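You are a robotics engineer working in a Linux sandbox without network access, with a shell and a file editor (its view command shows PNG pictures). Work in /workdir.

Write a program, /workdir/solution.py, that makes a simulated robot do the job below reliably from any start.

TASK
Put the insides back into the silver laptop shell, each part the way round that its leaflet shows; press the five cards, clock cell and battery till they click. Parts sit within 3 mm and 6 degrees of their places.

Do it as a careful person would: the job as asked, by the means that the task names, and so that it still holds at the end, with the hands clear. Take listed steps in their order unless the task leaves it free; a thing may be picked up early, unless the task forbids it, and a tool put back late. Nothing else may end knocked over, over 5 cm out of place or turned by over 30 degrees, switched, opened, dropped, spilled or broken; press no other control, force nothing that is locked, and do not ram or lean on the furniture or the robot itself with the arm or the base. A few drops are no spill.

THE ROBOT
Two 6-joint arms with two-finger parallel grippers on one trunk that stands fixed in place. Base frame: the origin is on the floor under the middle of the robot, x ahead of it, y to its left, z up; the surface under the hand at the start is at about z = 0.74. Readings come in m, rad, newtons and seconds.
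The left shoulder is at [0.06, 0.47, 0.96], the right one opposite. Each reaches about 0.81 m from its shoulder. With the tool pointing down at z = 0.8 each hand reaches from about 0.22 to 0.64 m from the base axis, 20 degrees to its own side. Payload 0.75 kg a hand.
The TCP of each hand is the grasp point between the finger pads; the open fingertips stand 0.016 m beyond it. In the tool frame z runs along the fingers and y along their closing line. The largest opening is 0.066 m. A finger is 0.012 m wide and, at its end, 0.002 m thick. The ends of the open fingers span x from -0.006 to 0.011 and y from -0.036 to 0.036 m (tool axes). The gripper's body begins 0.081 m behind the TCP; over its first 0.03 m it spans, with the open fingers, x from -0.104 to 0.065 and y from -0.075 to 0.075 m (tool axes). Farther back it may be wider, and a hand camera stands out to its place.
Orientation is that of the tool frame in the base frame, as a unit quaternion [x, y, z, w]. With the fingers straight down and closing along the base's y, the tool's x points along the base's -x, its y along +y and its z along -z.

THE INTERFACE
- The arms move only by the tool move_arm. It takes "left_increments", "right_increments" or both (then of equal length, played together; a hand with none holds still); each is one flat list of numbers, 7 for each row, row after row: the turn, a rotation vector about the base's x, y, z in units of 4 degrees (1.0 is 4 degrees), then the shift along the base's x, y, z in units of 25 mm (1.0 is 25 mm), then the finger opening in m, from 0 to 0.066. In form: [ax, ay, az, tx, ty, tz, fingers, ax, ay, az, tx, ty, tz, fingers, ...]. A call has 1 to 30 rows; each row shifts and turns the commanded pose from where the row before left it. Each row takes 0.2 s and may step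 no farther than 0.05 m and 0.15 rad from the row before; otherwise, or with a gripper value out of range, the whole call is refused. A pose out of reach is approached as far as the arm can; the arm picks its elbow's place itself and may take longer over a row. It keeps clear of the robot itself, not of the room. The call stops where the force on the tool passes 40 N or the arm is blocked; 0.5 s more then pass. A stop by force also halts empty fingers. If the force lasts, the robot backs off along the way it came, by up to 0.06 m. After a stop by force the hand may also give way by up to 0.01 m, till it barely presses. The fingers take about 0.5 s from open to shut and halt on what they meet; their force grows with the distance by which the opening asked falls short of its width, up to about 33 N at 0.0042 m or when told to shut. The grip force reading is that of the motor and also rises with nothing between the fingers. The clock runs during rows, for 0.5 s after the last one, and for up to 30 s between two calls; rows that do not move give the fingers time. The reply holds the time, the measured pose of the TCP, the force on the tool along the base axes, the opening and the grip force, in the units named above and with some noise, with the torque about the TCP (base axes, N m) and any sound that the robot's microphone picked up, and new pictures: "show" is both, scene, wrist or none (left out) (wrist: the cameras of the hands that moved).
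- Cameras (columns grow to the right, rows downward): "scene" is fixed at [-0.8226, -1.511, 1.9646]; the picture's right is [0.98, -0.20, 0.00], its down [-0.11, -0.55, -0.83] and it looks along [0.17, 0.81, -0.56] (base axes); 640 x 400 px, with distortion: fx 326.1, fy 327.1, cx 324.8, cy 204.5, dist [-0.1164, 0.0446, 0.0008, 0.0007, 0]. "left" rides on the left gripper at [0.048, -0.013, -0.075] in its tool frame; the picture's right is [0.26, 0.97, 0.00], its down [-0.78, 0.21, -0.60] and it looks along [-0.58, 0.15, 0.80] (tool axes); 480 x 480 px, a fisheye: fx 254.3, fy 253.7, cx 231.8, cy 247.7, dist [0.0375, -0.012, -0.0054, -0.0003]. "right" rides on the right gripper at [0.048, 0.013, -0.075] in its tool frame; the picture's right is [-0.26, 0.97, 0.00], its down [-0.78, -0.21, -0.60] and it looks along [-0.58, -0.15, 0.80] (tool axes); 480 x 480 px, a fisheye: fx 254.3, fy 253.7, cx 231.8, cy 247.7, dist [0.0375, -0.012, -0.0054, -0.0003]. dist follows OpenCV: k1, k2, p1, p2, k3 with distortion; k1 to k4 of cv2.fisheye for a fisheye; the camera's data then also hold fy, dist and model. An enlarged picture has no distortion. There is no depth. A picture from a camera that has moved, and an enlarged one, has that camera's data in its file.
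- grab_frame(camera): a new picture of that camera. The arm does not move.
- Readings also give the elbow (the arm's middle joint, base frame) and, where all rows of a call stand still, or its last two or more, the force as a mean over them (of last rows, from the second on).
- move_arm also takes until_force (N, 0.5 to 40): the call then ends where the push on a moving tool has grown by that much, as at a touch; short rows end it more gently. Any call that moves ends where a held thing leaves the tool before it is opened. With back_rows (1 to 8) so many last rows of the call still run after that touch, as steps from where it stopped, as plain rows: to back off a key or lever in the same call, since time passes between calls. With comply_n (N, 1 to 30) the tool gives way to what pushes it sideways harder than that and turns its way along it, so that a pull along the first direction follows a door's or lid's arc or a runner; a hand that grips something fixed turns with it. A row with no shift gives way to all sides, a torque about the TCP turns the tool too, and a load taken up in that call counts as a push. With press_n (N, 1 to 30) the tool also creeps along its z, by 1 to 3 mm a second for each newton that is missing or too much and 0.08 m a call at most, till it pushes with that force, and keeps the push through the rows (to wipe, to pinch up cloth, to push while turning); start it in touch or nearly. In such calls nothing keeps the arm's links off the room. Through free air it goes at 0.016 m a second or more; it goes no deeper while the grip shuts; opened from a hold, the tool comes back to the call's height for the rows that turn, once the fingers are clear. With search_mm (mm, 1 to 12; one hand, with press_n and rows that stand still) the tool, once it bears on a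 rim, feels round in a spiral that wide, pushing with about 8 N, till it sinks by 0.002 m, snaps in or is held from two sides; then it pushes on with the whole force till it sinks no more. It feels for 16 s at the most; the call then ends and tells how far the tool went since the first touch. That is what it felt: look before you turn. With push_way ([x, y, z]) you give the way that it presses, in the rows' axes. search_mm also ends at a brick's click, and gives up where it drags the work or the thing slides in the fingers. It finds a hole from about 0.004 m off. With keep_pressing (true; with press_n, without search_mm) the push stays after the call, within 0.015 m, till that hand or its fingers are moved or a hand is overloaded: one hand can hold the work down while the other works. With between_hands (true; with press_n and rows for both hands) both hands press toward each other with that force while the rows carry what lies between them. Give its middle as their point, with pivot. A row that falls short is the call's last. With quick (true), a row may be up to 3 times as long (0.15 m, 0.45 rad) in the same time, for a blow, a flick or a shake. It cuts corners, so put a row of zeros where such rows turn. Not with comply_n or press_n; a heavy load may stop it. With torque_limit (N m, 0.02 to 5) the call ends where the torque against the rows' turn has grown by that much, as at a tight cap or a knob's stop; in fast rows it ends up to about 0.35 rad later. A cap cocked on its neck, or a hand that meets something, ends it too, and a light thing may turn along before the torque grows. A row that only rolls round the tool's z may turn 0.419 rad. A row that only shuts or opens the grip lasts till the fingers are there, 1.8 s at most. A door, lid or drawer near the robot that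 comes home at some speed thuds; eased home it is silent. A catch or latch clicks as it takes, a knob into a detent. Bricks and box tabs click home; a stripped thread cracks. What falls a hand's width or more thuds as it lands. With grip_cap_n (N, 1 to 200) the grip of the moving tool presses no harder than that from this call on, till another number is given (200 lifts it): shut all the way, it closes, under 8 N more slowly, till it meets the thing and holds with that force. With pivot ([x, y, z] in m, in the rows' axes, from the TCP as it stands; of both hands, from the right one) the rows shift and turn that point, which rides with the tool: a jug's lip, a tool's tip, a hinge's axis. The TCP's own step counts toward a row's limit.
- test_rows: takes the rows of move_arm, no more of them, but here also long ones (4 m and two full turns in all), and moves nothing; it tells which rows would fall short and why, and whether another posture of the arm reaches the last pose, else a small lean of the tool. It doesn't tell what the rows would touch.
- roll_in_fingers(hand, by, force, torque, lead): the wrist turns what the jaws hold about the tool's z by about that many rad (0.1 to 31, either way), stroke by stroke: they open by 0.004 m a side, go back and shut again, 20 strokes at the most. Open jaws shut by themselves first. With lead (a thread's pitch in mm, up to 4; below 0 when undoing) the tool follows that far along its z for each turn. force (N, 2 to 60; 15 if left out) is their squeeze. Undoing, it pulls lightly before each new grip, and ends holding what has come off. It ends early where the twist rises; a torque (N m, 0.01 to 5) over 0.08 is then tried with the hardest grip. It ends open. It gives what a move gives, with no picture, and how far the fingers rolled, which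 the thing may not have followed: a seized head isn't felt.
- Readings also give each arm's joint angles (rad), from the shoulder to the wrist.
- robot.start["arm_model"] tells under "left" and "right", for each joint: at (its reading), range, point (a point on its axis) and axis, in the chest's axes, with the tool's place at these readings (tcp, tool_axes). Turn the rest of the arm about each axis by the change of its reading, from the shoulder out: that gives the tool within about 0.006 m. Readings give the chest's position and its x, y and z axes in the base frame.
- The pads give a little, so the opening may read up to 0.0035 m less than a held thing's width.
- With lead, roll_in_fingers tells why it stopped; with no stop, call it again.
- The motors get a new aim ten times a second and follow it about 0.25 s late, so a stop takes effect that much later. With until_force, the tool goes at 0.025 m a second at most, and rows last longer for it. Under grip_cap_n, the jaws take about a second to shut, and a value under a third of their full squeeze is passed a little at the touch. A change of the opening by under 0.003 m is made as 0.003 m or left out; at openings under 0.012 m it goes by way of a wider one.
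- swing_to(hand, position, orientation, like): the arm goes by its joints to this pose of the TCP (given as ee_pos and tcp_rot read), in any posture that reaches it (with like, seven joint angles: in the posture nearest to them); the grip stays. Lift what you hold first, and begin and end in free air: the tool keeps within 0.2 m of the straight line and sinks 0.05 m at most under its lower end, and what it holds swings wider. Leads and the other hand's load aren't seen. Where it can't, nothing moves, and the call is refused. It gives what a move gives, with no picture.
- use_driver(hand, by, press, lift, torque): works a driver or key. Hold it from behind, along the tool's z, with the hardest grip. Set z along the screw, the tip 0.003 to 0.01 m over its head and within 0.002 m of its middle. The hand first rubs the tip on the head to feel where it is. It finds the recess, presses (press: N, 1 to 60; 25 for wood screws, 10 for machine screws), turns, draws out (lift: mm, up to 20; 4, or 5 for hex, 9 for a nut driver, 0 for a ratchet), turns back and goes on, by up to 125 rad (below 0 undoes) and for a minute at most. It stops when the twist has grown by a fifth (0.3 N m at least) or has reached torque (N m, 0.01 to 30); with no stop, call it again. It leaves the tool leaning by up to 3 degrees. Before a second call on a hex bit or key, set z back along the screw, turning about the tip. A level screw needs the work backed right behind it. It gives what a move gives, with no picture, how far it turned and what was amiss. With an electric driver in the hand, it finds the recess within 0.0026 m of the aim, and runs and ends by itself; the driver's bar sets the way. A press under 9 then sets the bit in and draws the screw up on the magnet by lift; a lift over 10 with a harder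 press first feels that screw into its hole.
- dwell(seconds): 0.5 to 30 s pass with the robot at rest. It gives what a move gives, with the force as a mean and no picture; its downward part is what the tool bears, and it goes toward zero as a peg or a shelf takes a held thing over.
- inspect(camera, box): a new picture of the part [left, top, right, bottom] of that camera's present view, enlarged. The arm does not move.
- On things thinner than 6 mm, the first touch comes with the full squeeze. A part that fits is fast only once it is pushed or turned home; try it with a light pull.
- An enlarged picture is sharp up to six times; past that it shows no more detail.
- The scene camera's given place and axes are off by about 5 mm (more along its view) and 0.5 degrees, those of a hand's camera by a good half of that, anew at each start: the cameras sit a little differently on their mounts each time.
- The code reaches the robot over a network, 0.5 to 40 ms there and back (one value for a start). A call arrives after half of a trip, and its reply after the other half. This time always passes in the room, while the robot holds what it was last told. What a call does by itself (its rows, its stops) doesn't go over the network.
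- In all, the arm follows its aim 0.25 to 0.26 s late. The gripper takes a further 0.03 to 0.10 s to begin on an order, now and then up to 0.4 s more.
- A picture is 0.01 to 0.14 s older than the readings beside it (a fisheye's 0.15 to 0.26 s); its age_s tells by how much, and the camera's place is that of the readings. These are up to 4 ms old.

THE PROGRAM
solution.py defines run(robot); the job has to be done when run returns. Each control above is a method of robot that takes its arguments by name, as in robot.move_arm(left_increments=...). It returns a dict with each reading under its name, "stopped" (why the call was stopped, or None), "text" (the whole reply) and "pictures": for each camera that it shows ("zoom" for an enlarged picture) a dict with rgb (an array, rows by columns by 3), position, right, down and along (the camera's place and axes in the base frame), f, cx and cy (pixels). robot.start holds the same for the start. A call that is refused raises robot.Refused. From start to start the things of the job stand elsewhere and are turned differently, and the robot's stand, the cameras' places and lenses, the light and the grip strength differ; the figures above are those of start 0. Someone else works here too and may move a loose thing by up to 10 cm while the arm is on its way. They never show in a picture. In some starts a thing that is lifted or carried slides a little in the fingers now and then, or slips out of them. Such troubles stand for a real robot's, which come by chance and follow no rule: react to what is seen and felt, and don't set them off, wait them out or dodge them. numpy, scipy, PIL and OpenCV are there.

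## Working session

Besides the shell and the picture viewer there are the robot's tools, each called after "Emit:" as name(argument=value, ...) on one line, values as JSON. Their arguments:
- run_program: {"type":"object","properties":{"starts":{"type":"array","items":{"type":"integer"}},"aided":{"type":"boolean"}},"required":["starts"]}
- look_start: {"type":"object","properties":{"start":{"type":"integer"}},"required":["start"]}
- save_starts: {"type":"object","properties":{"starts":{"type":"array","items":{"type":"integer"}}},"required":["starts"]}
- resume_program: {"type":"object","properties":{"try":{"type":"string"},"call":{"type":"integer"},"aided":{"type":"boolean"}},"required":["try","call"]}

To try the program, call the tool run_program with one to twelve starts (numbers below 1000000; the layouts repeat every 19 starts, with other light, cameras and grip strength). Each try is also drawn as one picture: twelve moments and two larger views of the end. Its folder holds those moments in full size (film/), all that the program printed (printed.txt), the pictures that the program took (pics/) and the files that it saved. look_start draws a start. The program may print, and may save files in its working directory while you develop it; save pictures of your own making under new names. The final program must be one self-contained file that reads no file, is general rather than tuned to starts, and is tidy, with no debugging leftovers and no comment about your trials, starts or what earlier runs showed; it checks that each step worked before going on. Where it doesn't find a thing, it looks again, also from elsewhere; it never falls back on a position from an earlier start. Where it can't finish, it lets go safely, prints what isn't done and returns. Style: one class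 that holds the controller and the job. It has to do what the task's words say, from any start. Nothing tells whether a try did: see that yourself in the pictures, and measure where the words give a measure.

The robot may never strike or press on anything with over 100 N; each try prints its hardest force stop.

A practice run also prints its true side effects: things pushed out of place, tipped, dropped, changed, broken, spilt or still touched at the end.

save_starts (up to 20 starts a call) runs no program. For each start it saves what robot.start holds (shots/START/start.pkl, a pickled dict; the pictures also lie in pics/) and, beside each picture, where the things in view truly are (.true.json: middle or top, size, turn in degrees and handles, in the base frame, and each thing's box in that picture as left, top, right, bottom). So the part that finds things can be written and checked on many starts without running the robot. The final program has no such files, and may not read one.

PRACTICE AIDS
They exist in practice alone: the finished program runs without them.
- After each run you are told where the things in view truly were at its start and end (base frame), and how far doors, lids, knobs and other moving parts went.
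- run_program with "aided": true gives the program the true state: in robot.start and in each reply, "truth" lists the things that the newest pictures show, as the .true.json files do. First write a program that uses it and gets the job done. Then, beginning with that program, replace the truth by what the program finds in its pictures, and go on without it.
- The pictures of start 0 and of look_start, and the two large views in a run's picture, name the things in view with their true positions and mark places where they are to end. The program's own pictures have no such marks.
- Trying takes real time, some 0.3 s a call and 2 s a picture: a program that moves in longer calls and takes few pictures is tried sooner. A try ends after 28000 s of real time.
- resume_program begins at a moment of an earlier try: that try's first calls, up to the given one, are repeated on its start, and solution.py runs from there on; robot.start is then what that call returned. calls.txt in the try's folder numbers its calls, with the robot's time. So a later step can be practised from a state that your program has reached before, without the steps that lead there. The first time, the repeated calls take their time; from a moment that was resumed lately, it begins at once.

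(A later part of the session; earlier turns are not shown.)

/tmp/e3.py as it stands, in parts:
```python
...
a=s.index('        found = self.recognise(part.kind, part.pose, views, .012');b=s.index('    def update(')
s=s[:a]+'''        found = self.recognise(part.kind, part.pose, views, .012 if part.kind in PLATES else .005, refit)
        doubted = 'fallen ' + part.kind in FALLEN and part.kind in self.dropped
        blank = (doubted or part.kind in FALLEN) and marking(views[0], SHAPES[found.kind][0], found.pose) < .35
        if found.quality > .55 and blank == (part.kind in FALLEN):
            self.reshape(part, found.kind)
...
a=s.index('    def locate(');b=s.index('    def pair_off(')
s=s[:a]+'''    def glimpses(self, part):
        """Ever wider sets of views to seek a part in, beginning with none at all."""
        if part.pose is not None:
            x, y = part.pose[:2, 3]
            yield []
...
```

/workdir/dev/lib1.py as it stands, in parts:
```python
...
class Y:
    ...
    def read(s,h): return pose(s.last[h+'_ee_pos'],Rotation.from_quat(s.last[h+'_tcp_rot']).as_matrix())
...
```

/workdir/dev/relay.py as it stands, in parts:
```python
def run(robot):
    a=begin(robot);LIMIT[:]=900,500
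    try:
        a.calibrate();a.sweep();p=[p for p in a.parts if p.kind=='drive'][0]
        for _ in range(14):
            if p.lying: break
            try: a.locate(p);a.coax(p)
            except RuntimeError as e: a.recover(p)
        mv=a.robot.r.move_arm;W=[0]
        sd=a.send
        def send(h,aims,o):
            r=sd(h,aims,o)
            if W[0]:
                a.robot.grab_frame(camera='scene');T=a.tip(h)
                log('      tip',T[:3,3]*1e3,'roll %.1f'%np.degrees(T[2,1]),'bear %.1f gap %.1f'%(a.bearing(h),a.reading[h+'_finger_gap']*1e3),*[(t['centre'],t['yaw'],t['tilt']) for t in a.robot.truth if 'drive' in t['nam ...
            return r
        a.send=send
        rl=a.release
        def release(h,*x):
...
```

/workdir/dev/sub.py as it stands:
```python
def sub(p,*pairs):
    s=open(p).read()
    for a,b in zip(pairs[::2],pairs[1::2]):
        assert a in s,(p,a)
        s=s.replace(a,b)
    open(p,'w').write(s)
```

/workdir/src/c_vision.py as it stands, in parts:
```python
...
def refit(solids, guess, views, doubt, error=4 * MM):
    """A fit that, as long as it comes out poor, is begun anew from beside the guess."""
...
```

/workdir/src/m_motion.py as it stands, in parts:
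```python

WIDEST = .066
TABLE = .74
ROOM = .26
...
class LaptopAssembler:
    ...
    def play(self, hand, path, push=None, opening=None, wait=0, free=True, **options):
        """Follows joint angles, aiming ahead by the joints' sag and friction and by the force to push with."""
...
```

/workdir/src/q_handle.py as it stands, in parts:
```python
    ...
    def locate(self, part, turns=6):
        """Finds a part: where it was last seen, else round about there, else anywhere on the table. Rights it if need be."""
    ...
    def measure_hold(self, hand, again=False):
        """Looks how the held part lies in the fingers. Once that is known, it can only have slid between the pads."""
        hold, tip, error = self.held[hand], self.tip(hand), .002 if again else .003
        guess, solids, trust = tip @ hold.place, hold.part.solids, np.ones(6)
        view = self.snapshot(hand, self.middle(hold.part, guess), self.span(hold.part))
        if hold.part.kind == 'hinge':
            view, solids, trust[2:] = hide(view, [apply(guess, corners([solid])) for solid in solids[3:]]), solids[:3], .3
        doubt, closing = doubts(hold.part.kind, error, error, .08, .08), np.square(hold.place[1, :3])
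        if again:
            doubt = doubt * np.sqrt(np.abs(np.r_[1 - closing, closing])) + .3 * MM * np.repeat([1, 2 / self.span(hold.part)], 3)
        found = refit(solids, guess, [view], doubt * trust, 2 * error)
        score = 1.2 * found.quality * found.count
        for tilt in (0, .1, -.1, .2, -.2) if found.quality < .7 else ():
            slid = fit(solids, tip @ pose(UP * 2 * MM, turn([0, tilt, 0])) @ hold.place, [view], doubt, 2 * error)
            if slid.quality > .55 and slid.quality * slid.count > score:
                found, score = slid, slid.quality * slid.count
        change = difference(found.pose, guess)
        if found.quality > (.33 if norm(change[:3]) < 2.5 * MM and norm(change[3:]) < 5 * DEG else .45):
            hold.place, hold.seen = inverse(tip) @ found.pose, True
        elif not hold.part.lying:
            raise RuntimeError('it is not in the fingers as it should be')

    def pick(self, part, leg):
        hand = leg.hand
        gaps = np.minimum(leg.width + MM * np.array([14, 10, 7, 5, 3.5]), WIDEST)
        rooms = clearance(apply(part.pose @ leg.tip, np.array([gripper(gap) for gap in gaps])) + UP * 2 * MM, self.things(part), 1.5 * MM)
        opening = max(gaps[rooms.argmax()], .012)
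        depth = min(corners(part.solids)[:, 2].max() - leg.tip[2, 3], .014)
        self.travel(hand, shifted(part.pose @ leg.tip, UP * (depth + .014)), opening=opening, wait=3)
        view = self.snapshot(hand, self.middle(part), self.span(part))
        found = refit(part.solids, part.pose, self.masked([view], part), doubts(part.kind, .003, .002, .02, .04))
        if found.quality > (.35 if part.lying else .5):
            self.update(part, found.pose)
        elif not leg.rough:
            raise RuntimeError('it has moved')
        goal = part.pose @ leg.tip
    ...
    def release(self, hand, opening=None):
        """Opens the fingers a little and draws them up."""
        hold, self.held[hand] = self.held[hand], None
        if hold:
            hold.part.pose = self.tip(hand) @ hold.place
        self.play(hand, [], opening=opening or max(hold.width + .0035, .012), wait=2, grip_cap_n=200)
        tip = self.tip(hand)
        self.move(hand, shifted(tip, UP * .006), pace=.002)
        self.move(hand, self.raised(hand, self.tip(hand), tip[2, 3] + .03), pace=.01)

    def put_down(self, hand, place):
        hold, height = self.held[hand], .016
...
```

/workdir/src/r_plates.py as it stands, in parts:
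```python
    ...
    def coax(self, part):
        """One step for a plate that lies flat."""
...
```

```bash
cd /workdir; ls runs | tail -8; for r in runs/060*; do echo $r; grep -n -e 'fit upright' -e 'fit drive' -e '> pick' -e AFTER -e '> put_down' -e RELAY $r/log.txt | head -50; done 2>/dev/null | head -150
```

```text
059_start38
059_start40
060_start0
060_start19
060_start2
060_start21
060_start38
060_start40
runs/060_start0
35:103      fit drive q0.15 n50 [-3.9 -6.2 -0.0 | 0.0 0.0 0.7] z0.2
36:103      fit drive q0.18 n62 [-11.7 -11.1 -0.0 | 0.0 -0.0 2.7] z0.3
37:103      fit drive q0.15 n49 [3.3 -6.5 -0.2 | 0.0 0.1 -1.4] z0.1
38:103      fit drive q0.17 n58 [-1.9 4.4 0.0 | -0.0 -0.0 -4.7] z0.3
39:103      fit drive q0.16 n52 [-3.5 -6.5 -0.0 | 0.0 -0.0 3.1] z0.3
40:103      fit drive q0.11 n44 [-10.1 7.8 -0.1 | -0.0 -0.0 2.6] z0.2
41:103      fit drive q0.10 n40 [0.1 2.8 -0.0 | 0.0 0.0 -2.3] z0.2
42:103      fit drive q0.13 n50 [-8.0 1.7 -0.1 | 0.0 -0.0 3.2] z0.2
43:103      fit drive q0.15 n57 [-8.5 -4.4 -0.1 | 0.0 -0.0 -1.1] z0.2
44:103      fit drive q0.16 n61 [-14.3 9.8 -0.2 | 0.0 -0.0 2.8] z0.1
45:103      fit drive q0.29 n101 [-1.3 9.9 -0.3 | -0.0 -0.1 1.3] z-0.0
46:103      fit drive q0.31 n109 [-9.8 11.5 -0.4 | -0.0 -0.1 1.4] z-0.1
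47:103      fit drive q0.26 n93 [6.7 10.9 -0.3 | -0.0 -0.1 1.3] z-0.0
48:103      fit drive q0.27 n97 [-1.4 4.1 -0.2 | -0.0 -0.0 1.4] z0.1
49:103      fit drive q0.21 n75 [0.3 11.8 -0.3 | -0.0 0.0 -1.4] z0.0
50:103      fit drive q0.12 n45 [4.3 -3.7 0.1 | 0.0 -0.0 -1.4] z0.4
51:103      fit drive q0.12 n41 [-0.4 -2.0 -0.0 | -0.0 0.0 2.8] z0.2
52:103      fit drive q0.14 n50 [-3.9 -0.4 -0.0 | 0.0 -0.0 -4.7] z0.2
53:103      fit drive q0.13 n46 [-0.3 -10.8 0.0 | -0.0 0.0 2.7] z0.3
54:103      fit drive q0.12 n43 [4.1 4.5 0.1 | -0.0 -0.0 -1.2] z0.4
55:103      fit upright drive q0.74 n34 [0.9 -2.7 -0.0 | 0.0 0.0 0.0] z0.3
56:103      fit upright drive q0.74 n34 [-2.6 -2.7 -0.0 | 0.0 -0.0 0.1] z0.3
57:103      fit upright drive q0.58 n28 [0.8 -2.6 -0.0 | 0.0 0.0 -3.5] z0.3
58:103      fit upright drive q0.74 n34 [0.9 -6.1 -0.0 | 0.0 0.0 0.0] z0.3
59:103      fit upright drive q0.74 n34 [0.9 0.7 -0.0 | -0.0 0.0 0.0] z0.3
61:103 RELAY 0 0.4275294043484081
62:103  > pick upright drive
63:105      fit upright drive q0.82 n148 [-1.5 -0.1 -0.0 | -0.0 -0.0 -0.4] z0.2
66:112      fit upright drive q0.98 n120 [4.9 -1.1 0.1 | -0.5 -2.1 0.5] z14.0
67:112  > put_down right
68:114      fit upright drive q0.51 n71 [0.0 -0.3 -0.4 | -0.3 0.0 0.1] z29.6
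69:114      fit upright drive q0.43 n59 [-1.1 -0.3 0.5 | -0.1 -0.5 0.1] z30.5
70:114      fit upright drive q0.47 n71 [0.8 -1.4 -0.7 | -0.8 0.4 -0.5] z29.2
71:114      fit upright drive q0.49 n69 [0.0 -2.9 -0.3 | -0.1 0.0 0.1] z29.6
72:114      fit upright drive q0.51 n71 [0.0 2.0 -0.3 | -0.5 0.0 0.2] z29.6
73:114      fit upright drive q0.50 n70 [-0.2 0.5 0.1 | -0.1 -0.1 0.0] z28.0
74:114      fit upright drive q0.40 n58 [-0.3 -1.3 0.3 | -1.6 -0.1 -0.7] z28.7
75:114      fit upright drive q0.42 n57 [-0.4 1.5 0.0 | 0.8 -0.2 0.2] z28.3
76:114      fit upright drive q0.19 n27 [0.3 0.4 -0.1 | -0.4 0.1 -0.2] z30.1
77:114      fit upright drive q0.39 n53 [-0.7 0.6 0.3 | 0.4 -0.3 0.3] z30.1
83:137      fit drive q0.00 n0 [0.4 0.0 -0.0 | -0.0 0.0 -0.0] z0.3
84:137      fit drive q0.00 n0 [-7.1 -0.3 0.4 | 0.0 -0.1 0.0] z0.7
85:137      fit drive q0.00 n0 [6.9 -0.0 -0.4 | -0.0 0.1 -0.1] z-0.1
86:137      fit drive q0.00 n0 [0.4 0.0 -0.0 | 0.0 0.0 0.0] z0.3
87:137      fit drive q0.00 n0 [0.5 0.0 -0.0 | 0.0 0.0 0.1] z0.2
88:137      fit drive q0.00 n0 [-0.0 -1.8 -0.1 | 0.0 0.0 -0.0] z0.2
89:137      fit drive q0.00 n0 [-0.0 -1.8 -0.1 | 0.0 -0.0 0.0] z0.2
90:137      fit drive q0.00 n0 [0.0 -1.8 -0.1 | 0.0 0.0 -0.1] z0.2
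91:137      fit drive q0.00 n0 [-0.0 -8.7 -0.5 | 0.1 0.0 -0.2] z-0.2
92:137      fit drive q0.00 n0 [-0.0 5.5 0.3 | -0.1 -0.0 0.1] z0.6
runs/060_start19
35:103      fit drive q1.00 n321 [-1.2 1.4 -1.6 | 0.0 0.2 -0.9] z-1.2
36:103      fit drive q0.73 n257 [-0.5 -0.9 -1.3 | -0.7 0.1 -0.8] z-0.9
37:103      fit drive q0.73 n257 [-8.9 -0.9 -1.3 | -0.7 0.1 -0.8] z-0.9
38:103      fit drive q0.73 n257 [7.9 -0.9 -1.3 | -0.7 0.1 -0.8] z-1.0
39:103      fit drive q0.73 n257 [-0.4 -9.1 -1.1 | -0.5 0.1 -0.9] z-0.7
40:103      fit drive q0.73 n257 [-0.5 7.7 -1.0 | -0.5 0.0 -0.8] z-0.6
41:103      fit drive q0.89 n330 [-2.5 -1.4 -1.6 | -0.0 -0.3 -0.9] z-1.2
42:103      fit drive q0.73 n257 [-3.2 0.8 -1.2 | 0.5 -0.0 -0.9] z-0.8
43:103      fit drive q0.73 n257 [-11.6 0.8 -1.2 | 0.5 -0.0 -0.9] z-0.8
44:103      fit drive q0.73 n257 [5.2 0.8 -1.2 | 0.5 -0.1 -0.9] z-0.8
45:103      fit drive q0.73 n257 [-3.2 -7.6 -1.2 | 0.5 -0.0 -0.8] z-0.8
46:103      fit drive q0.73 n258 [-3.2 9.0 -1.3 | 0.5 -0.0 -0.9] z-1.0
47:103      fit drive q1.00 n321 [-1.2 1.4 -1.6 | 0.0 0.2 -0.9] z-1.2
48:103      fit drive q0.73 n257 [-0.5 -0.9 -1.3 | -0.7 0.1 -0.8] z-0.9
49:103      fit drive q0.73 n257 [-8.9 -0.9 -1.3 | -0.7 0.1 -0.8] z-0.9
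50:103      fit drive q0.73 n257 [7.9 -0.9 -1.3 | -0.7 0.1 -0.8] z-1.0
51:103      fit drive q0.73 n257 [-0.4 -9.1 -1.1 | -0.5 0.1 -0.9] z-0.7
52:103      fit drive q0.73 n257 [-0.5 7.7 -1.0 | -0.5 0.0 -0.8] z-0.6
53:103      fit drive q0.89 n330 [-2.5 -1.4 -1.6 | -0.0 -0.3 -0.9] z-1.2
54:103      fit drive q0.73 n257 [-3.2 0.8 -1.2 | 0.5 -0.0 -0.9] z-0.8
55:103      fit drive q0.73 n257 [-11.6 0.8 -1.2 | 0.5 -0.0 -0.9] z-0.8
56:103      fit drive q0.73 n257 [5.2 0.8 -1.2 | 0.5 -0.1 -0.9] z-0.8
57:103      fit drive q0.73 n257 [-3.2 -7.6 -1.2 | 0.5 -0.0 -0.8] z-0.8
58:103      fit drive q0.73 n258 [-3.2 9.0 -1.3 | 0.5 -0.0 -0.9] z-1.0
runs/060_start2
51:133      fit drive q1.00 n316 [-4.0 0.6 -2.2 | 0.2 0.2 -0.6] z-2.1
52:133      fit drive q0.74 n255 [-1.7 2.1 -2.8 | -0.5 -0.0 -0.6] z-2.7
53:133      fit drive q0.74 n255 [-9.9 2.2 -2.2 | -0.3 -0.0 -0.6] z-2.1
54:133      fit drive q0.74 n255 [6.8 2.2 -2.3 | -0.3 -0.0 -0.6] z-2.2
55:133      fit drive q0.73 n254 [-1.6 -6.1 -2.4 | -0.3 -0.0 -0.6] z-2.3
56:133      fit drive q0.74 n255 [-1.6 10.6 -2.2 | -0.3 -0.0 -0.6] z-2.1
57:133      fit drive q0.89 n326 [0.5 -0.5 -2.3 | -0.1 -0.3 -0.6] z-2.2
58:133      fit drive q0.67 n238 [-2.2 -2.2 -2.4 | 0.1 0.2 -0.8] z-2.3
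59:133      fit drive q0.67 n238 [-10.6 -2.2 -2.2 | 0.2 0.1 -0.8] z-2.1
60:133      fit drive q0.66 n235 [6.2 -2.2 -2.4 | 0.1 0.2 -0.8] z-2.3
61:133      fit drive q0.67 n238 [-2.2 -10.6 -2.3 | 0.2 0.1 -0.8] z-2.2
62:133      fit drive q0.67 n239 [-2.2 6.1 -2.4 | 0.2 0.1 -0.8] z-2.3
63:133      fit drive q1.00 n316 [-4.0 0.6 -2.2 | 0.2 0.2 -0.6] z-2.1
64:133      fit drive q0.74 n255 [-1.7 2.1 -2.8 | -0.5 -0.0 -0.6] z-2.7
65:133      fit drive q0.74 n255 [-9.9 2.2 -2.2 | -0.3 -0.0 -0.6] z-2.1
66:133      fit drive q0.74 n255 [6.8 2.2 -2.3 | -0.3 -0.0 -0.6] z-2.2
67:133      fit drive q0.73 n254 [-1.6 -6.1 -2.4 | -0.3 -0.0 -0.6] z-2.3
68:133      fit drive q0.74 n255 [-1.6 10.6 -2.2 | -0.3 -0.0 -0.6] z-2.1
69:133      fit drive q0.89 n326 [0.5 -0.5 -2.3 | -0.1 -0.3 -0.6] z-2.2
70:133      fit drive q0.67 n238 [-2.2 -2.2 -2.4 | 0.1 0.2 -0.8] z-2.3
71:133      fit drive q0.67 n238 [-10.6 -2.2 -2.2 | 0.2 0.1 -0.8] z-2.1
72:133      fit drive q0.66 n235 [6.2 -2.2 -2.4 | 0.1 0.2 -0.8] z-2.3
73:133      fit drive q0.67 n238 [-2.2 -10.6 -2.3 | 0.2 0.1 -0.8] z-2.2
74:133      fit drive q0.67 n239 [-2.2 6.1 -2.4 | 0.2 0.1 -0.8] z-2.3
runs/060_start21
51:132      fit drive q1.00 n319 [-3.2 1.1 -1.6 | -0.0 0.1 -0.7] z-1.7
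52:132      fit drive q0.74 n256 [-0.9 1.2 -1.2 | -0.4 0.0 -0.6] z-1.2
53:132      fit drive q0.74 n256 [-9.2 1.2 -1.1 | -0.4 0.0 -0.6] z-1.2
54:132      fit drive q0.74 n256 [7.5 1.2 -1.2 | -0.4 0.0 -0.6] z-1.2
55:132      fit drive q0.74 n257 [-0.9 -7.1 -1.3 | -0.4 0.0 -0.6] z-1.3
56:132      fit drive q0.74 n256 [-0.9 9.6 -1.1 | -0.4 0.0 -0.6] z-1.2
57:132      fit drive q0.91 n332 [-0.7 -1.1 -1.4 | 0.0 -0.4 -0.5] z-1.4
58:132      fit drive q0.70 n247 [-2.8 -1.6 -1.6 | -0.2 0.1 -0.7] z-1.6
59:132      fit drive q0.70 n248 [-11.1 -1.6 -1.6 | -0.2 0.1 -0.7] z-1.6
60:132      fit drive q0.70 n247 [5.6 -1.6 -1.6 | -0.2 0.1 -0.7] z-1.6
61:132      fit drive q0.70 n248 [-2.7 -10.0 -1.5 | -0.2 0.1 -0.7] z-1.6
62:132      fit drive q0.70 n247 [-2.8 6.9 -1.3 | -0.0 0.1 -0.7] z-1.3
63:132      fit drive q1.00 n319 [-3.2 1.1 -1.6 | -0.0 0.1 -0.7] z-1.7
64:132      fit drive q0.74 n256 [-0.9 1.2 -1.2 | -0.4 0.0 -0.6] z-1.2
65:132      fit drive q0.74 n256 [-9.2 1.2 -1.1 | -0.4 0.0 -0.6] z-1.2
66:132      fit drive q0.74 n256 [7.5 1.2 -1.2 | -0.4 0.0 -0.6] z-1.2
67:132      fit drive q0.74 n257 [-0.9 -7.1 -1.3 | -0.4 0.0 -0.6] z-1.3
68:132      fit drive q0.74 n256 [-0.9 9.6 -1.1 | -0.4 0.0 -0.6] z-1.2
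69:132      fit drive q0.91 n332 [-0.7 -1.1 -1.4 | 0.0 -0.4 -0.5] z-1.4
70:132      fit drive q0.70 n247 [-2.8 -1.6 -1.6 | -0.2 0.1 -0.7] z-1.6
71:132      fit drive q0.70 n248 [-11.1 -1.6 -1.6 | -0.2 0.1 -0.7] z-1.6
72:132      fit drive q0.70 n247 [5.6 -1.6 -1.6 | -0.2 0.1 -0.7] z-1.6
73:132      fit drive q0.70 n248 [-2.7 -10.0 -1.5 | -0.2 0.1 -0.7] z-1.6
74:132      fit drive q0.70 n247 [-2.8 6.9 -1.3 | -0.0 0.1 -0.7] z-1.3
runs/060_start38
35:103      fit drive q0.16 n54 [-5.7 -2.0 -0.0 | -0.0 -0.0 -0.8] z0.5
36:103      fit drive q0.06 n12 [14.5 -1.6 -0.1 | -0.0 0.1 -0.7] z0.4
37:103      fit drive q0.16 n55 [2.4 -1.5 -0.0 | -0.0 0.0 -0.6] z0.4
38:103      fit drive q0.18 n64 [-4.0 4.1 -0.0 | -0.0 -0.0 -2.7] z0.5
39:103      fit drive q0.17 n57 [-5.7 -1.0 -0.0 | 0.0 0.0 1.4] z0.5
40:103      fit drive q0.12 n45 [-12.9 2.4 -0.2 | 0.0 -0.0 3.2] z0.3
41:103      fit drive q0.14 n53 [0.3 4.4 0.0 | -0.0 0.0 -0.6] z0.5
42:103      fit drive q0.12 n48 [-5.7 2.3 -0.1 | -0.0 -0.0 3.5] z0.4
43:103      fit drive q0.12 n46 [-3.8 -4.1 0.0 | 0.0 -0.0 -1.2] z0.5
44:103      fit drive q0.11 n35 [-7.2 3.9 -0.3 | 0.1 -0.0 -3.8] z0.2
45:103      fit drive q0.29 n98 [-1.1 9.5 -0.1 | -0.0 -0.1 1.6] z0.3
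46:103      fit drive q0.28 n97 [-9.7 9.7 -0.1 | -0.0 -0.1 1.7] z0.4
47:103      fit drive q0.28 n96 [7.3 9.9 -0.1 | -0.0 -0.0 1.5] z0.4
48:103      fit drive q0.27 n94 [-1.1 2.1 -0.0 | -0.0 -0.1 1.6] z0.5
49:103      fit drive q0.19 n65 [0.5 -3.8 -0.2 | 0.0 -0.1 -1.0] z0.3
50:103      fit drive q0.13 n45 [-0.8 -4.5 0.0 | 0.0 -0.0 -0.2] z0.5
51:103      fit drive q0.12 n41 [0.1 -2.7 0.0 | 0.0 0.0 3.4] z0.5
52:103      fit drive q0.13 n47 [-3.4 -3.7 -0.0 | 0.0 -0.0 -1.3] z0.5
53:103      fit drive q0.05 n14 [-1.4 -6.3 -0.0 | 0.0 -0.0 -0.8] z0.4
54:103      fit drive q0.12 n44 [-0.1 3.7 -0.0 | -0.0 -0.0 -0.4] z0.5
55:103      fit upright drive q0.68 n30 [0.6 -1.6 -0.0 | 0.0 0.0 0.0] z0.5
56:103      fit upright drive q0.68 n30 [-2.8 -1.6 -0.0 | 0.0 -0.0 0.1] z0.5
57:103      fit upright drive q0.68 n30 [4.1 -1.6 -0.0 | 0.0 0.0 0.0] z0.5
```

```bash
cd /workdir; cp -r src src_060; cat > /tmp/e.py <<'EOF'
exec(open('dev/sub.py').read())
sub('src/q_handle.py',
"""        found = refit(solids, guess, [view], doubt * trust, 2 * error)
        score = 1.2 * found.quality * found.count
        for tilt in (0, .1, -.1, .2, -.2) if found.quality < .7 else ():
""","""        found = (fit if hold.part.lying else refit)(solids, guess, [view], doubt * trust, 2 * error)
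        score = 1.2 * found.quality * found.count
        for tilt in (0, .1, -.1, .2, -.2) if found.quality < .7 and not hold.part.lying else ():
""",
"""        opening = max(gaps[rooms.argmax()], .012)
""","""        opening = AROUND_PLATE if part.lying else max(gaps[rooms.argmax()], .012)
""",
'''        """Opens the fingers a little and draws them up."""''',
'''        """Opens the fingers a little and draws them up. A plate on edge is left to settle between them, then given a wide berth."""''',
"""wait=2, grip_cap_n=200)
        tip = self.tip(hand)
""","""wait=2, grip_cap_n=200)
        if hold and hold.part.lying:
            self.play(hand, [], wait=3)
            self.play(hand, [], opening=AROUND_PLATE, wait=3)
        tip = self.tip(hand)
""")
sub('src/m_motion.py',"WIDEST = .066\n","WIDEST, AROUND_PLATE = .066, .04\n")
EOF
python3 /tmp/e.py; python3 - <<'EOF'
s=open('/workdir/dev/relay.py').read()
s=s.replace("""            if p.lying: break
            try: a.locate(p);a.coax(p)
""","""            try:
                a.locate(p)
                if p.lying: break
                a.coax(p)
""").replace(".0845",".093")
open('/workdir/dev/relay.py','w').write(s)
EOF
cat dev/sub.py; bash dev/mk.sh dev/dbg.py dev/relay.py
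```

```text
def sub(p,*pairs):
    s=open(p).read()
    for a,b in zip(pairs[::2],pairs[1::2]):
        assert a in s,(p,a)
        s=s.replace(a,b)
    open(p,'w').write(s)
2212 solution.py
```

Emit:
run_program(starts=[40,2,21,38,0,19], aided=true)

```text
start 40: the program ran to its end; ended at 420 s after 216 calls; force stops 0; side effects: none; picture: runs/061_start40/film.png
truly, at the start (base frame, m): silver laptop shell middle [0.376, -0.015, 0.749], turned 88.0 degrees; blue main board middle [0.374, 0.28, 0.748], turned -85.0 degrees; black blower middle [0.281, 0.459, 0.745], turned 2.0 degrees; disk caddy middle [0.378, 0.445, 0.745], turned 168.0 degrees; slim disc drive middle [0.313, -0.322, 0.747], turned 19.0 degrees; card reader middle [0.355, -0.456, 0.744], turned 45.0 degrees; small port board middle [0.713, -0.354, 0.744], turned 32.0 degrees; yellow charging jack middle [0.421, -0.291, 0.747], turned 164.0 degrees; small speaker middle [0.716, 0.337, 0.746], turned -43.0 degrees; left lid hinge middle [0.568, 0.166, 0.766], turned 79.0 degrees; small speaker middle [0.728, -0.267, 0.746], turned 179.0 degrees; right lid hinge middle [0.631, 0.091, 0.766], turned 82.0 degrees; copper heat pipe middle [0.55, 0.312, 0.753], turned -95.0 degrees; dual core chip middle [0.585, -0.461, 0.755], turned 1.0 degrees; long battery block middle [0.613, -0.072, 0.749], turned 119.0 degrees; memory card middle [0.583, -0.265, 0.754], turned -89.0 degrees
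truly, at the end (base frame, m): silver laptop shell middle [0.378, -0.002, 0.749], turned 87.0 degrees; blue main board middle [0.374, 0.28, 0.748], turned -85.0 degrees; black blower middle [0.281, 0.459, 0.745], turned 2.0 degrees; disk caddy middle [0.378, 0.445, 0.745], turned 168.0 degrees; slim disc drive middle [0.285, -0.004, 0.809], turned 172.0 degrees; card reader middle [0.355, -0.456, 0.744], turned 45.0 degrees; small port board middle [0.713, -0.354, 0.744], turned 32.0 degrees; yellow charging jack middle [0.421, -0.291, 0.747], turned 164.0 degrees; small speaker middle [0.716, 0.337, 0.746], turned -43.0 degrees; left lid hinge middle [0.568, 0.166, 0.766], turned 79.0 degrees; small speaker middle [0.728, -0.267, 0.746], turned 179.0 degrees; right lid hinge middle [0.631, 0.091, 0.766], turned 82.0 degrees; copper heat pipe middle [0.55, 0.312, 0.753], turned -95.0 degrees; dual core chip middle [0.585, -0.461, 0.755], turned 1.0 degrees; long battery block middle [0.613, -0.072, 0.749], turned 119.0 degrees; memory card middle [0.583, -0.265, 0.754], turned -89.0 degrees
END it slipped out of the fingers

start 2: the program ran to its end; ended at 638 s after 424 calls; force stops 0; side effects: none; picture: runs/061_start2/film.png
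truly, at the start (base frame, m): silver laptop shell middle [0.376, -0.015, 0.749], turned 88.0 degrees; blue main board middle [0.374, 0.28, 0.748], turned -85.0 degrees; black blower middle [0.281, 0.459, 0.745], turned 2.0 degrees; disk caddy middle [0.378, 0.445, 0.745], turned 168.0 degrees; slim disc drive middle [0.312, -0.323, 0.747], turned 19.0 degrees; card reader middle [0.355, -0.457, 0.744], turned 45.0 degrees; small port board middle [0.713, -0.355, 0.744], turned 32.0 degrees; yellow charging jack middle [0.421, -0.291, 0.747], turned 164.0 degrees; small speaker middle [0.716, 0.337, 0.746], turned -43.0 degrees; left lid hinge middle [0.568, 0.165, 0.766], turned 79.0 degrees; small speaker middle [0.728, -0.267, 0.746], turned 179.0 degrees; right lid hinge middle [0.631, 0.091, 0.766], turned 82.0 degrees; copper heat pipe middle [0.55, 0.312, 0.753], turned -95.0 degrees; dual core chip middle [0.585, -0.461, 0.755], turned 1.0 degrees; long battery block middle [0.613, -0.073, 0.749], turned 119.0 degrees; memory card middle [0.583, -0.265, 0.754], turned -89.0 degrees
truly, at the end (base frame, m): silver laptop shell middle [0.377, -0.001, 0.749], turned 87.0 degrees; blue main board middle [0.374, 0.28, 0.748], turned -85.0 degrees; black blower middle [0.281, 0.459, 0.745], turned 2.0 degrees; disk caddy middle [0.378, 0.445, 0.745], turned 168.0 degrees; slim disc drive middle [0.284, 0.005, 0.808], turned 177.0 degrees; card reader middle [0.355, -0.457, 0.744], turned 45.0 degrees; small port board middle [0.713, -0.355, 0.744], turned 32.0 degrees; yellow charging jack middle [0.421, -0.291, 0.747], turned 164.0 degrees; small speaker middle [0.716, 0.337, 0.746], turned -43.0 degrees; left lid hinge middle [0.568, 0.165, 0.766], turned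 79.0 degrees; small speaker middle [0.728, -0.267, 0.746], turned 179.0 degrees; right lid hinge middle [0.631, 0.091, 0.766], turned 82.0 degrees; copper heat pipe middle [0.55, 0.312, 0.753], turned -95.0 degrees; dual core chip middle [0.585, -0.461, 0.755], turned 1.0 degrees; long battery block middle [0.613, -0.073, 0.749], turned 119.0 degrees; memory card middle [0.583, -0.265, 0.754], turned -89.0 degrees

start 21: the program ran to its end; ended at 680 s after 452 calls; force stops 0; side effects: none; picture: runs/061_start21/film.png
truly, at the start (base frame, m): silver laptop shell middle [0.376, -0.015, 0.749], turned 88.0 degrees; blue main board middle [0.374, 0.28, 0.748], turned -85.0 degrees; black blower middle [0.281, 0.459, 0.745], turned 2.0 degrees; disk caddy middle [0.378, 0.445, 0.745], turned 168.0 degrees; slim disc drive middle [0.313, -0.322, 0.747], turned 19.0 degrees; card reader middle [0.355, -0.456, 0.744], turned 45.0 degrees; small port board middle [0.713, -0.354, 0.744], turned 32.0 degrees; yellow charging jack middle [0.421, -0.291, 0.747], turned 164.0 degrees; small speaker middle [0.716, 0.337, 0.746], turned -43.0 degrees; left lid hinge middle [0.568, 0.166, 0.766], turned 79.0 degrees; small speaker middle [0.728, -0.267, 0.746], turned 179.0 degrees; right lid hinge middle [0.631, 0.091, 0.766], turned 82.0 degrees; copper heat pipe middle [0.55, 0.312, 0.753], turned -95.0 degrees; dual core chip middle [0.585, -0.461, 0.755], turned 1.0 degrees; long battery block middle [0.613, -0.072, 0.749], turned 119.0 degrees; memory card middle [0.583, -0.265, 0.754], turned -89.0 degrees
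truly, at the end (base frame, m): silver laptop shell middle [0.377, -0.003, 0.749], turned 87.0 degrees; blue main board middle [0.374, 0.28, 0.748], turned -85.0 degrees; black blower middle [0.281, 0.459, 0.745], turned 2.0 degrees; disk caddy middle [0.378, 0.445, 0.745], turned 168.0 degrees; slim disc drive middle [0.277, 0.004, 0.808], turned 177.0 degrees; card reader middle [0.355, -0.456, 0.744], turned 45.0 degrees; small port board middle [0.713, -0.354, 0.744], turned 32.0 degrees; yellow charging jack middle [0.421, -0.291, 0.747], turned 164.0 degrees; small speaker middle [0.716, 0.337, 0.746], turned -43.0 degrees; left lid hinge middle [0.568, 0.166, 0.766], turned 79.0 degrees; small speaker middle [0.728, -0.267, 0.746], turned 179.0 degrees; right lid hinge middle [0.631, 0.091, 0.766], turned 82.0 degrees; copper heat pipe middle [0.55, 0.312, 0.753], turned -95.0 degrees; dual core chip middle [0.585, -0.461, 0.755], turned 1.0 degrees; long battery block middle [0.613, -0.072, 0.749], turned 119.0 degrees; memory card middle [0.583, -0.265, 0.754], turned -89.0 degrees

start 38: the program ran to its end; ended at 590 s after 409 calls; force stops 0; side effects: none; picture: runs/061_start38/film.png
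truly, at the start (base frame, m): silver laptop shell middle [0.413, 0.029, 0.749], turned 96.0 degrees; blue main board middle [0.376, 0.353, 0.748], turned -89.0 degrees; black blower middle [0.321, 0.521, 0.745], turned -95.0 degrees; disk caddy middle [0.444, 0.5, 0.745], turned -87.0 degrees; slim disc drive middle [0.39, -0.257, 0.747], turned -90.0 degrees; card reader middle [0.283, -0.407, 0.744], turned 92.0 degrees; small port board middle [0.433, -0.375, 0.744], turned -38.0 degrees; yellow charging jack middle [0.287, -0.315, 0.747], turned -154.0 degrees; small speaker middle [0.588, 0.287, 0.746], turned -88.0 degrees; left lid hinge middle [0.673, 0.413, 0.766], turned -49.0 degrees; small speaker middle [0.616, -0.101, 0.746], turned -66.0 degrees; right lid hinge middle [0.666, 0.35, 0.766], turned 83.0 degrees; copper heat pipe middle [0.56, 0.419, 0.753], turned -86.0 degrees; dual core chip middle [0.657, -0.416, 0.755], turned 5.0 degrees; long battery block middle [0.629, 0.092, 0.749], turned -76.0 degrees; memory card middle [0.639, -0.221, 0.754], turned -85.0 degrees
truly, at the end (base frame, m): silver laptop shell middle [0.412, 0.045, 0.749], turned 95.0 degrees; blue main board middle [0.376, 0.353, 0.748], turned -89.0 degrees; black blower middle [0.321, 0.521, 0.745], turned -95.0 degrees; disk caddy middle [0.444, 0.5, 0.745], turned -87.0 degrees; slim disc drive middle [0.32, 0.038, 0.808], turned -175.0 degrees; card reader middle [0.283, -0.407, 0.744], turned 92.0 degrees; small port board middle [0.433, -0.375, 0.744], turned -38.0 degrees; yellow charging jack middle [0.287, -0.315, 0.747], turned -154.0 degrees; small speaker middle [0.588, 0.287, 0.746], turned -88.0 degrees; left lid hinge middle [0.673, 0.413, 0.766],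 turned -49.0 degrees; small speaker middle [0.616, -0.101, 0.746], turned -66.0 degrees; right lid hinge middle [0.666, 0.35, 0.766], turned 83.0 degrees; copper heat pipe middle [0.56, 0.419, 0.753], turned -86.0 degrees; dual core chip middle [0.657, -0.416, 0.755], turned 5.0 degrees; long battery block middle [0.629, 0.092, 0.749], turned -76.0 degrees; memory card middle [0.639, -0.221, 0.754], turned -85.0 degrees

start 0: the program ran to its end; ended at 597 s after 415 calls; force stops 0; side effects: none; picture: runs/061_start0/film.png
truly, at the start (base frame, m): silver laptop shell middle [0.413, 0.029, 0.749], turned 96.0 degrees; blue main board middle [0.376, 0.353, 0.748], turned -89.0 degrees; black blower middle [0.321, 0.521, 0.745], turned -95.0 degrees; disk caddy middle [0.444, 0.5, 0.745], turned -87.0 degrees; slim disc drive middle [0.39, -0.257, 0.747], turned -90.0 degrees; card reader middle [0.283, -0.407, 0.744], turned 92.0 degrees; small port board middle [0.433, -0.375, 0.744], turned -38.0 degrees; yellow charging jack middle [0.287, -0.315, 0.747], turned -154.0 degrees; small speaker middle [0.588, 0.287, 0.746], turned -88.0 degrees; left lid hinge middle [0.673, 0.413, 0.766], turned -49.0 degrees; small speaker middle [0.616, -0.101, 0.746], turned -66.0 degrees; right lid hinge middle [0.666, 0.35, 0.766], turned 83.0 degrees; copper heat pipe middle [0.56, 0.419, 0.753], turned -86.0 degrees; dual core chip middle [0.657, -0.416, 0.755], turned 5.0 degrees; long battery block middle [0.629, 0.092, 0.749], turned -76.0 degrees; memory card middle [0.639, -0.221, 0.754], turned -85.0 degrees
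truly, at the end (base frame, m): silver laptop shell middle [0.412, 0.043, 0.749], turned 95.0 degrees; blue main board middle [0.376, 0.353, 0.748], turned -89.0 degrees; black blower middle [0.321, 0.521, 0.745], turned -95.0 degrees; disk caddy middle [0.444, 0.5, 0.745], turned -87.0 degrees; slim disc drive middle [0.319, 0.036, 0.808], turned -175.0 degrees; card reader middle [0.283, -0.407, 0.744], turned 92.0 degrees; small port board middle [0.433, -0.375, 0.744], turned -38.0 degrees; yellow charging jack middle [0.287, -0.315, 0.747], turned -154.0 degrees; small speaker middle [0.588, 0.287, 0.746], turned -88.0 degrees; left lid hinge middle [0.673, 0.413, 0.766], turned -49.0 degrees; right lid hinge middle [0.666, 0.35, 0.766], turned 83.0 degrees; copper heat pipe middle [0.56, 0.419, 0.753], turned -86.0 degrees; dual core chip middle [0.657, -0.416, 0.755], turned 5.0 degrees; long battery block middle [0.629, 0.092, 0.749], turned -76.0 degrees; memory card middle [0.639, -0.221, 0.754], turned -85.0 degrees; memory card middle [0.645, -0.286, 0.754], turned 95.0 degrees

start 19: the program ran to its end; ended at 841 s after 495 calls; force stops 0; side effects: none; picture: runs/061_start19/film.png
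truly, at the start (base frame, m): silver laptop shell middle [0.413, 0.029, 0.749], turned 96.0 degrees; blue main board middle [0.376, 0.353, 0.748], turned -89.0 degrees; black blower middle [0.321, 0.521, 0.745], turned -95.0 degrees; disk caddy middle [0.444, 0.5, 0.745], turned -87.0 degrees; slim disc drive middle [0.39, -0.257, 0.747], turned -90.0 degrees; card reader middle [0.283, -0.407, 0.744], turned 92.0 degrees; small port board middle [0.433, -0.375, 0.744], turned -38.0 degrees; yellow charging jack middle [0.287, -0.315, 0.747], turned -154.0 degrees; small speaker middle [0.588, 0.287, 0.746], turned -88.0 degrees; left lid hinge middle [0.673, 0.413, 0.766], turned -49.0 degrees; small speaker middle [0.616, -0.101, 0.746], turned -66.0 degrees; right lid hinge middle [0.666, 0.35, 0.766], turned 83.0 degrees; copper heat pipe middle [0.56, 0.419, 0.753], turned -86.0 degrees; dual core chip middle [0.657, -0.416, 0.755], turned 5.0 degrees; long battery block middle [0.629, 0.092, 0.749], turned -76.0 degrees; memory card middle [0.639, -0.221, 0.754], turned -85.0 degrees
truly, at the end (base frame, m): silver laptop shell middle [0.41, 0.105, 0.749], turned 91.0 degrees; blue main board middle [0.375, 0.362, 0.748], turned -89.0 degrees; black blower middle [0.321, 0.521, 0.745], turned -95.0 degrees; disk caddy middle [0.444, 0.5, 0.745], turned -87.0 degrees; slim disc drive middle [0.319, 0.104, 0.808], turned -178.0 degrees; card reader middle [0.283, -0.407, 0.744], turned 92.0 degrees; small port board middle [0.433, -0.375, 0.744], turned -38.0 degrees; yellow charging jack middle [0.287, -0.315, 0.747], turned -154.0 degrees; small speaker middle [0.588, 0.287, 0.746], turned -88.0 degrees; left lid hinge middle [0.673, 0.413, 0.766],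 turned -49.0 degrees; small speaker middle [0.616, -0.101, 0.746], turned -66.0 degrees; right lid hinge middle [0.666, 0.35, 0.766], turned 83.0 degrees; copper heat pipe middle [0.56, 0.419, 0.753], turned -86.0 degrees; dual core chip middle [0.657, -0.416, 0.755], turned 5.0 degrees; long battery block middle [0.629, 0.092, 0.749], turned -76.0 degrees; memory card middle [0.639, -0.221, 0.754], turned -85.0 degrees
```

```bash
cd /workdir; grep -c AFTER runs/061*/log.txt; grep -h AFTER runs/061*/log.txt | awk '{print $NF}' | sort | uniq -c; tail -22 runs/061_start40/log.txt | cut -c1-200; echo; grep -v -e 'fit ' -e '  tip' runs/061_start19/log.txt | cut -c1-200 | head -90
```

```text
runs/061_start0/log.txt:8
runs/061_start19/log.txt:8
runs/061_start2/log.txt:8
runs/061_start21/log.txt:8
runs/061_start38/log.txt:8
runs/061_start40/log.txt:2
     42 90
206      fit drive q0.10 n19 [0.4 -11.8 0.2 | 0.0 0.0 2.0] z0.7
206      fit drive q0.11 n20 [-0.2 4.7 -0.1 | -0.0 0.0 1.6] z0.4
206      fit drive q0.13 n18 [-1.2 -0.0 0.0 | 0.0 0.0 1.6] z0.5
206      fit drive q0.13 n18 [-9.5 -0.3 0.2 | 0.0 -0.0 1.8] z0.7
206      fit drive q0.13 n18 [7.0 0.2 -0.1 | 0.0 0.0 1.4] z0.4
206      fit drive q0.11 n15 [-1.6 6.2 -0.4 | -0.0 0.0 1.9] z0.1
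206      fit drive q0.12 n17 [-1.1 0.6 -0.0 | 0.0 -0.0 1.4] z0.5
206      fit upright drive q1.00 n79 [-0.0 0.3 -0.1 | 0.0 0.0 0.0] z4.4
206   at [285.8 3.8 4.4 | 0.0 -0.0 -3.5] ([0.286, 0.004, 0.808], 179.0, 90)
206 RELAY 2 0.4281167619703838
206  > pick upright drive
208      fit upright drive q0.44 n119 [0.9 -0.1 0.1 | 0.0 0.0 -0.2] z4.4
208      fit upright drive q0.51 n137 [-1.8 -0.1 0.0 | 0.0 -0.0 -0.2] z4.4
208      fit upright drive q0.51 n137 [3.7 -0.1 0.0 | 0.0 0.0 -0.2] z4.4
208      fit upright drive q0.51 n137 [0.9 -2.8 0.0 | 0.0 0.0 -0.2] z4.4
208      fit upright drive q0.44 n118 [0.9 2.7 0.1 | 0.0 0.0 -0.2] z4.4
212    lower h 0.0 miss [-0.3  0.3 -0.  -0.7] bear 2.9/5.5
213    pinch gap 12.1 F 29.3
215      fit upright drive q0.77 n103 [0.0 0.5 -0.1 | 0.3 0.4 0.7] z17.1
215  > put_down right
216    STOPPED stopped in row 5 (right hand): the held thing left the tool; the commanded pose is now the measured one
216   SETBACK in put_down it slipped out of the fingers

0  > calibrate
45  > sweep
81  > spot board
81  > spot battery
81  > spot drive
81  > spot pipe
81  > spot caddy
81  > spot blower
81  > spot memory
81  > spot memory
81  > spot reader
81  > spot port
81  > spot chip
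81  > spot hinge
81  > spot hinge
81  > spot storage
81  > spot speaker
81  > spot speaker
81  > spot radio
81  > spot modem
81  > spot cell
81  > spot jack
81 STATE drive t=170 cpu=37
83   at [403.8 -254.9 -0.4 | 0.1 -0.2 90.6] ([0.39, -0.257, 0.747], -90.0, 0)
86    lower h -0.5 miss [ 0.2 -0.5  0.5 -2.7] bear 3.6/5.8
88    shove right 32.4 to [401.3 -222.7 0.4 | -0.0 -0.0 96.1]
88 STATE drive t=214 cpu=37
90   at [401.3 -222.3 -0.1 | 0.1 -0.1 96.3] ([0.389, -0.225, 0.747], -84.0, 0)
90  > stand_up drive
94    lower h -1.4 miss [ 1.8 -0.1  1.4 -3.1] bear 3.2/5.6
99  > follow_shell
101 STATE upright drive t=248 cpu=38
103   at [399.9 -223.4 -0.9 | -0.0 0.0 95.2] ([0.387, -0.225, 0.747], -85.0, 0)
106    lower h -0.9 miss [ 0.4  0.3  0.9 -0.9] bear 3.2/5.8
108    shove right 17.3 to [396.4 -206.5 0.4 | -0.0 -0.0 95.2]
108 STATE drive t=264 cpu=39
110   at [398.4 -206.5 -0.1 | 0.1 -0.2 95.5] ([0.386, -0.209, 0.747], -85.0, 0)
110  > stand_up drive
115    lower h 0.1 miss [-0.2  0.2 -0.1  4.4] bear 3.7/5.3
120  > follow_shell
122   SETBACK in register the shell is not where it was
125 STATE upright drive t=308 cpu=41
128   at [395.7 -203.2 -0.8 | -0.1 0.2 94.1] ([0.383, -0.205, 0.747], -86.0, 0)
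132    lower h -1.1 miss [ 0.4 -0.   1.1  1.7] bear 2.9/6.1
134    shove right 16.5 to [389.6 -187.9 0.4 | -0.0 -0.0 94.1]
134 STATE drive t=332 cpu=41
136   at [394.2 -186.7 -0.0 | -0.0 -0.1 94.4] ([0.382, -0.189, 0.747], -86.0, 0)
136  > stand_up drive
141    lower h -0.3 miss [ 0.2  0.3  0.3 -2.1] bear 3.3/6.0
146  > follow_shell
148   SETBACK in register the shell is not where it was
150 STATE upright drive t=372 cpu=43
152   at [389.2 -181.3 -0.7 | 0.2 -0.3 92.6] ([0.377, -0.183, 0.747], -88.0, 0)
156    lower h -0.5 miss [1.4 0.9 0.5 6.1] bear 3.1/5.6
158    shove right 20.0 to [382.6 -162.5 0.4 | -0.0 -0.0 92.7]
158 STATE drive t=391 cpu=44
160   at [388.0 -163.4 0.0 | 0.0 -0.1 92.7] ([0.376, -0.166, 0.747], -88.0, 0)
160  > stand_up drive
163    lower h 0.2 miss [ 0.1  0.8 -0.2 -4.2] bear 3.5/5.8
168  > follow_shell
170 STATE upright drive t=422 cpu=45
172   at [381.8 -85.3 0.4 | -0.0 0.0 91.4] ([0.371, -0.087, 0.804], 91.0, 90)
172 STATE upright drive t=425 cpu=45
174   at [382.1 -85.5 0.3 | -0.0 0.0 91.4] ([0.371, -0.087, 0.804], 91.0, 90)
174 RELAY 0 0.5593788487095096
174  > pick upright drive
181    lower h -1.0 miss [ 1.3  0.9  1.  -3.1] bear 2.6/5.1
182    pinch gap 12.0 F 33.1
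184  > put_down right
192    lower h -0.7 miss [ 0.1 -0.6  0.7 -1.5] bear 4.9/4.1
193       HELD [327.0 84.8 3.8 | -0.1 -0.0 -178.6] [328.   83.5 847.7] ([0.318, 0.084, 0.808], -179.0, 91)
207 AFTER [0.319, 0.084, 0.808] 90
207 STATE upright drive t=472 cpu=46
209   at [330.5 85.8 4.2 | 0.2 -0.0 -178.9] ([0.319, 0.084, 0.808], -175.0, 90)
209 RELAY 1 0.7196595356837916
209  > pick upright drive
216    lower h -1.2 miss [-0.3  0.4  1.2  0.5] bear 3.1/5.3
217    hop miss [1.3 2.8 6.9 1.9]
217    lower h -6.9 miss [1.3 2.8 6.9 1.9] bear -1.1/5.3
218    pinch gap 12.0 F 33.0
220  > put_down right
233    lower h -0.6 miss [-0.  -0.5  0.6 -0.9] bear 4.5/4.0
234       HELD [326.6 104.6 3.8 | -0.2 -0.3 -178.7] [328.3 101.5 842.7] ([0.318, 0.104, 0.808], 1.0, 89)
248 AFTER [0.318, 0.104, 0.808] 90
248 STATE upright drive t=524 cpu=47
250   at [328.3 105.3 4.2 | -0.0 -0.0 -178.3] ([0.318, 0.104, 0.808], -178.0, 90)
250 RELAY 2 0.8236758069418029
250  > pick upright drive
258    lower h -1.6 miss [-0.3 -0.6  1.6  0.9] bear 1.8/5.3
259    hop miss [ 0.6  1.8 -1.  -3.6]
```

```bash
cd /workdir; ls runs/061_start19 | grep -v pkl; sed -n '214,219p;256,262p' runs/061_start19/calls.txt | cut -c1-700; grep -n -A1 'hop miss' runs/061*/log.txt | cut -c1-160 | head -60
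```

```text
calls.txt
film
film.png
log.txt
pics
printed.txt
solution.py
214 486.5 s move_arm
215 487.6 s move_arm
216 488.8 s move_arm
217 490.5 s move_arm
218 491.4 s move_arm
219 493.0 s move_arm
256 539.9 s move_arm
257 541.1 s move_arm
258 542.2 s move_arm
259 544.0 s move_arm
260 545.1 s move_arm
261 546.2 s move_arm
262 547.2 s move_arm
runs/061_start0/log.txt:84:112    hop miss [-0.8 -0.2 -0.7 -1.3]
runs/061_start0/log.txt-85-114    lower h -1.8 miss [0.9 0.5 1.8 2.9] bear 2.3/5.5
--
runs/061_start19/log.txt:257:217    hop miss [1.3 2.8 6.9 1.9]
runs/061_start19/log.txt-258-217    lower h -6.9 miss [1.3 2.8 6.9 1.9] bear -1.1/5.3
--
runs/061_start19/log.txt:319:259    hop miss [ 0.6  1.8 -1.  -3.6]
runs/061_start19/log.txt-320-261    lower h 0.4 miss [-0.3 -0.4 -0.4 -4.3] bear 2.0/5.3
--
runs/061_start19/log.txt:505:382    hop miss [-0.7 -0.9 -1.7  3.3]
runs/061_start19/log.txt-506-383    lower h -0.8 miss [-0.   0.   0.8  2.5] bear 2.1/4.7
--
runs/061_start19/log.txt:627:467    hop miss [ 0.  -0.6 -3.1 -0.4]
runs/061_start19/log.txt-628-469    lower h -3.9 miss [ 1.2  1.9  3.9 -0.2] bear 2.3/5.1
--
runs/061_start2/log.txt:548:392    hop miss [ 0.8  0.8  1.  -0.5]
runs/061_start2/log.txt-549-392    lower h -1.0 miss [ 0.8  0.8  1.  -0.5] bear 0.5/5.2
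--
runs/061_start21/log.txt:104:149    hop miss [-1.  -0.4 -0.3  2.3]
runs/061_start21/log.txt-105-149    lower h 0.3 miss [-1.  -0.4 -0.3  2.3] bear -0.1/5.5
--
runs/061_start21/log.txt:170:191    hop miss [-0.8 -0.9 -1.9  6.2]
runs/061_start21/log.txt-171-193    lower h -2.4 miss [ 1.2  1.9  2.4 -1.4] bear 1.7/5.0
--
runs/061_start21/log.txt:428:341    hop miss [-0.5  0.9 -0.8 -4.1]
runs/061_start21/log.txt-429-343    lower h -0.0 miss [0.8 0.5 0.  2.7] bear 2.4/5.4
--
runs/061_start21/log.txt:494:381    hop miss [ 0.2  0.5 -0.  -5. ]
runs/061_start21/log.txt-495-381    lower h 0.0 miss [ 0.2  0.5 -0.  -5. ] bear 1.8/5.5
--
runs/061_start38/log.txt:84:113    hop miss [ 0.2  0.4 -1.2  5.6]
runs/061_start38/log.txt-85-116    lower h -2.4 miss [1.8 2.1 2.4 0.1] bear 2.1/5.6
--
runs/061_start38/log.txt:466:344    hop miss [ 0.6  0.8  0.1 -0.9]
runs/061_start38/log.txt-467-344    lower h -0.1 miss [ 0.6  0.8  0.1 -0.9] bear 1.3/5.3
```

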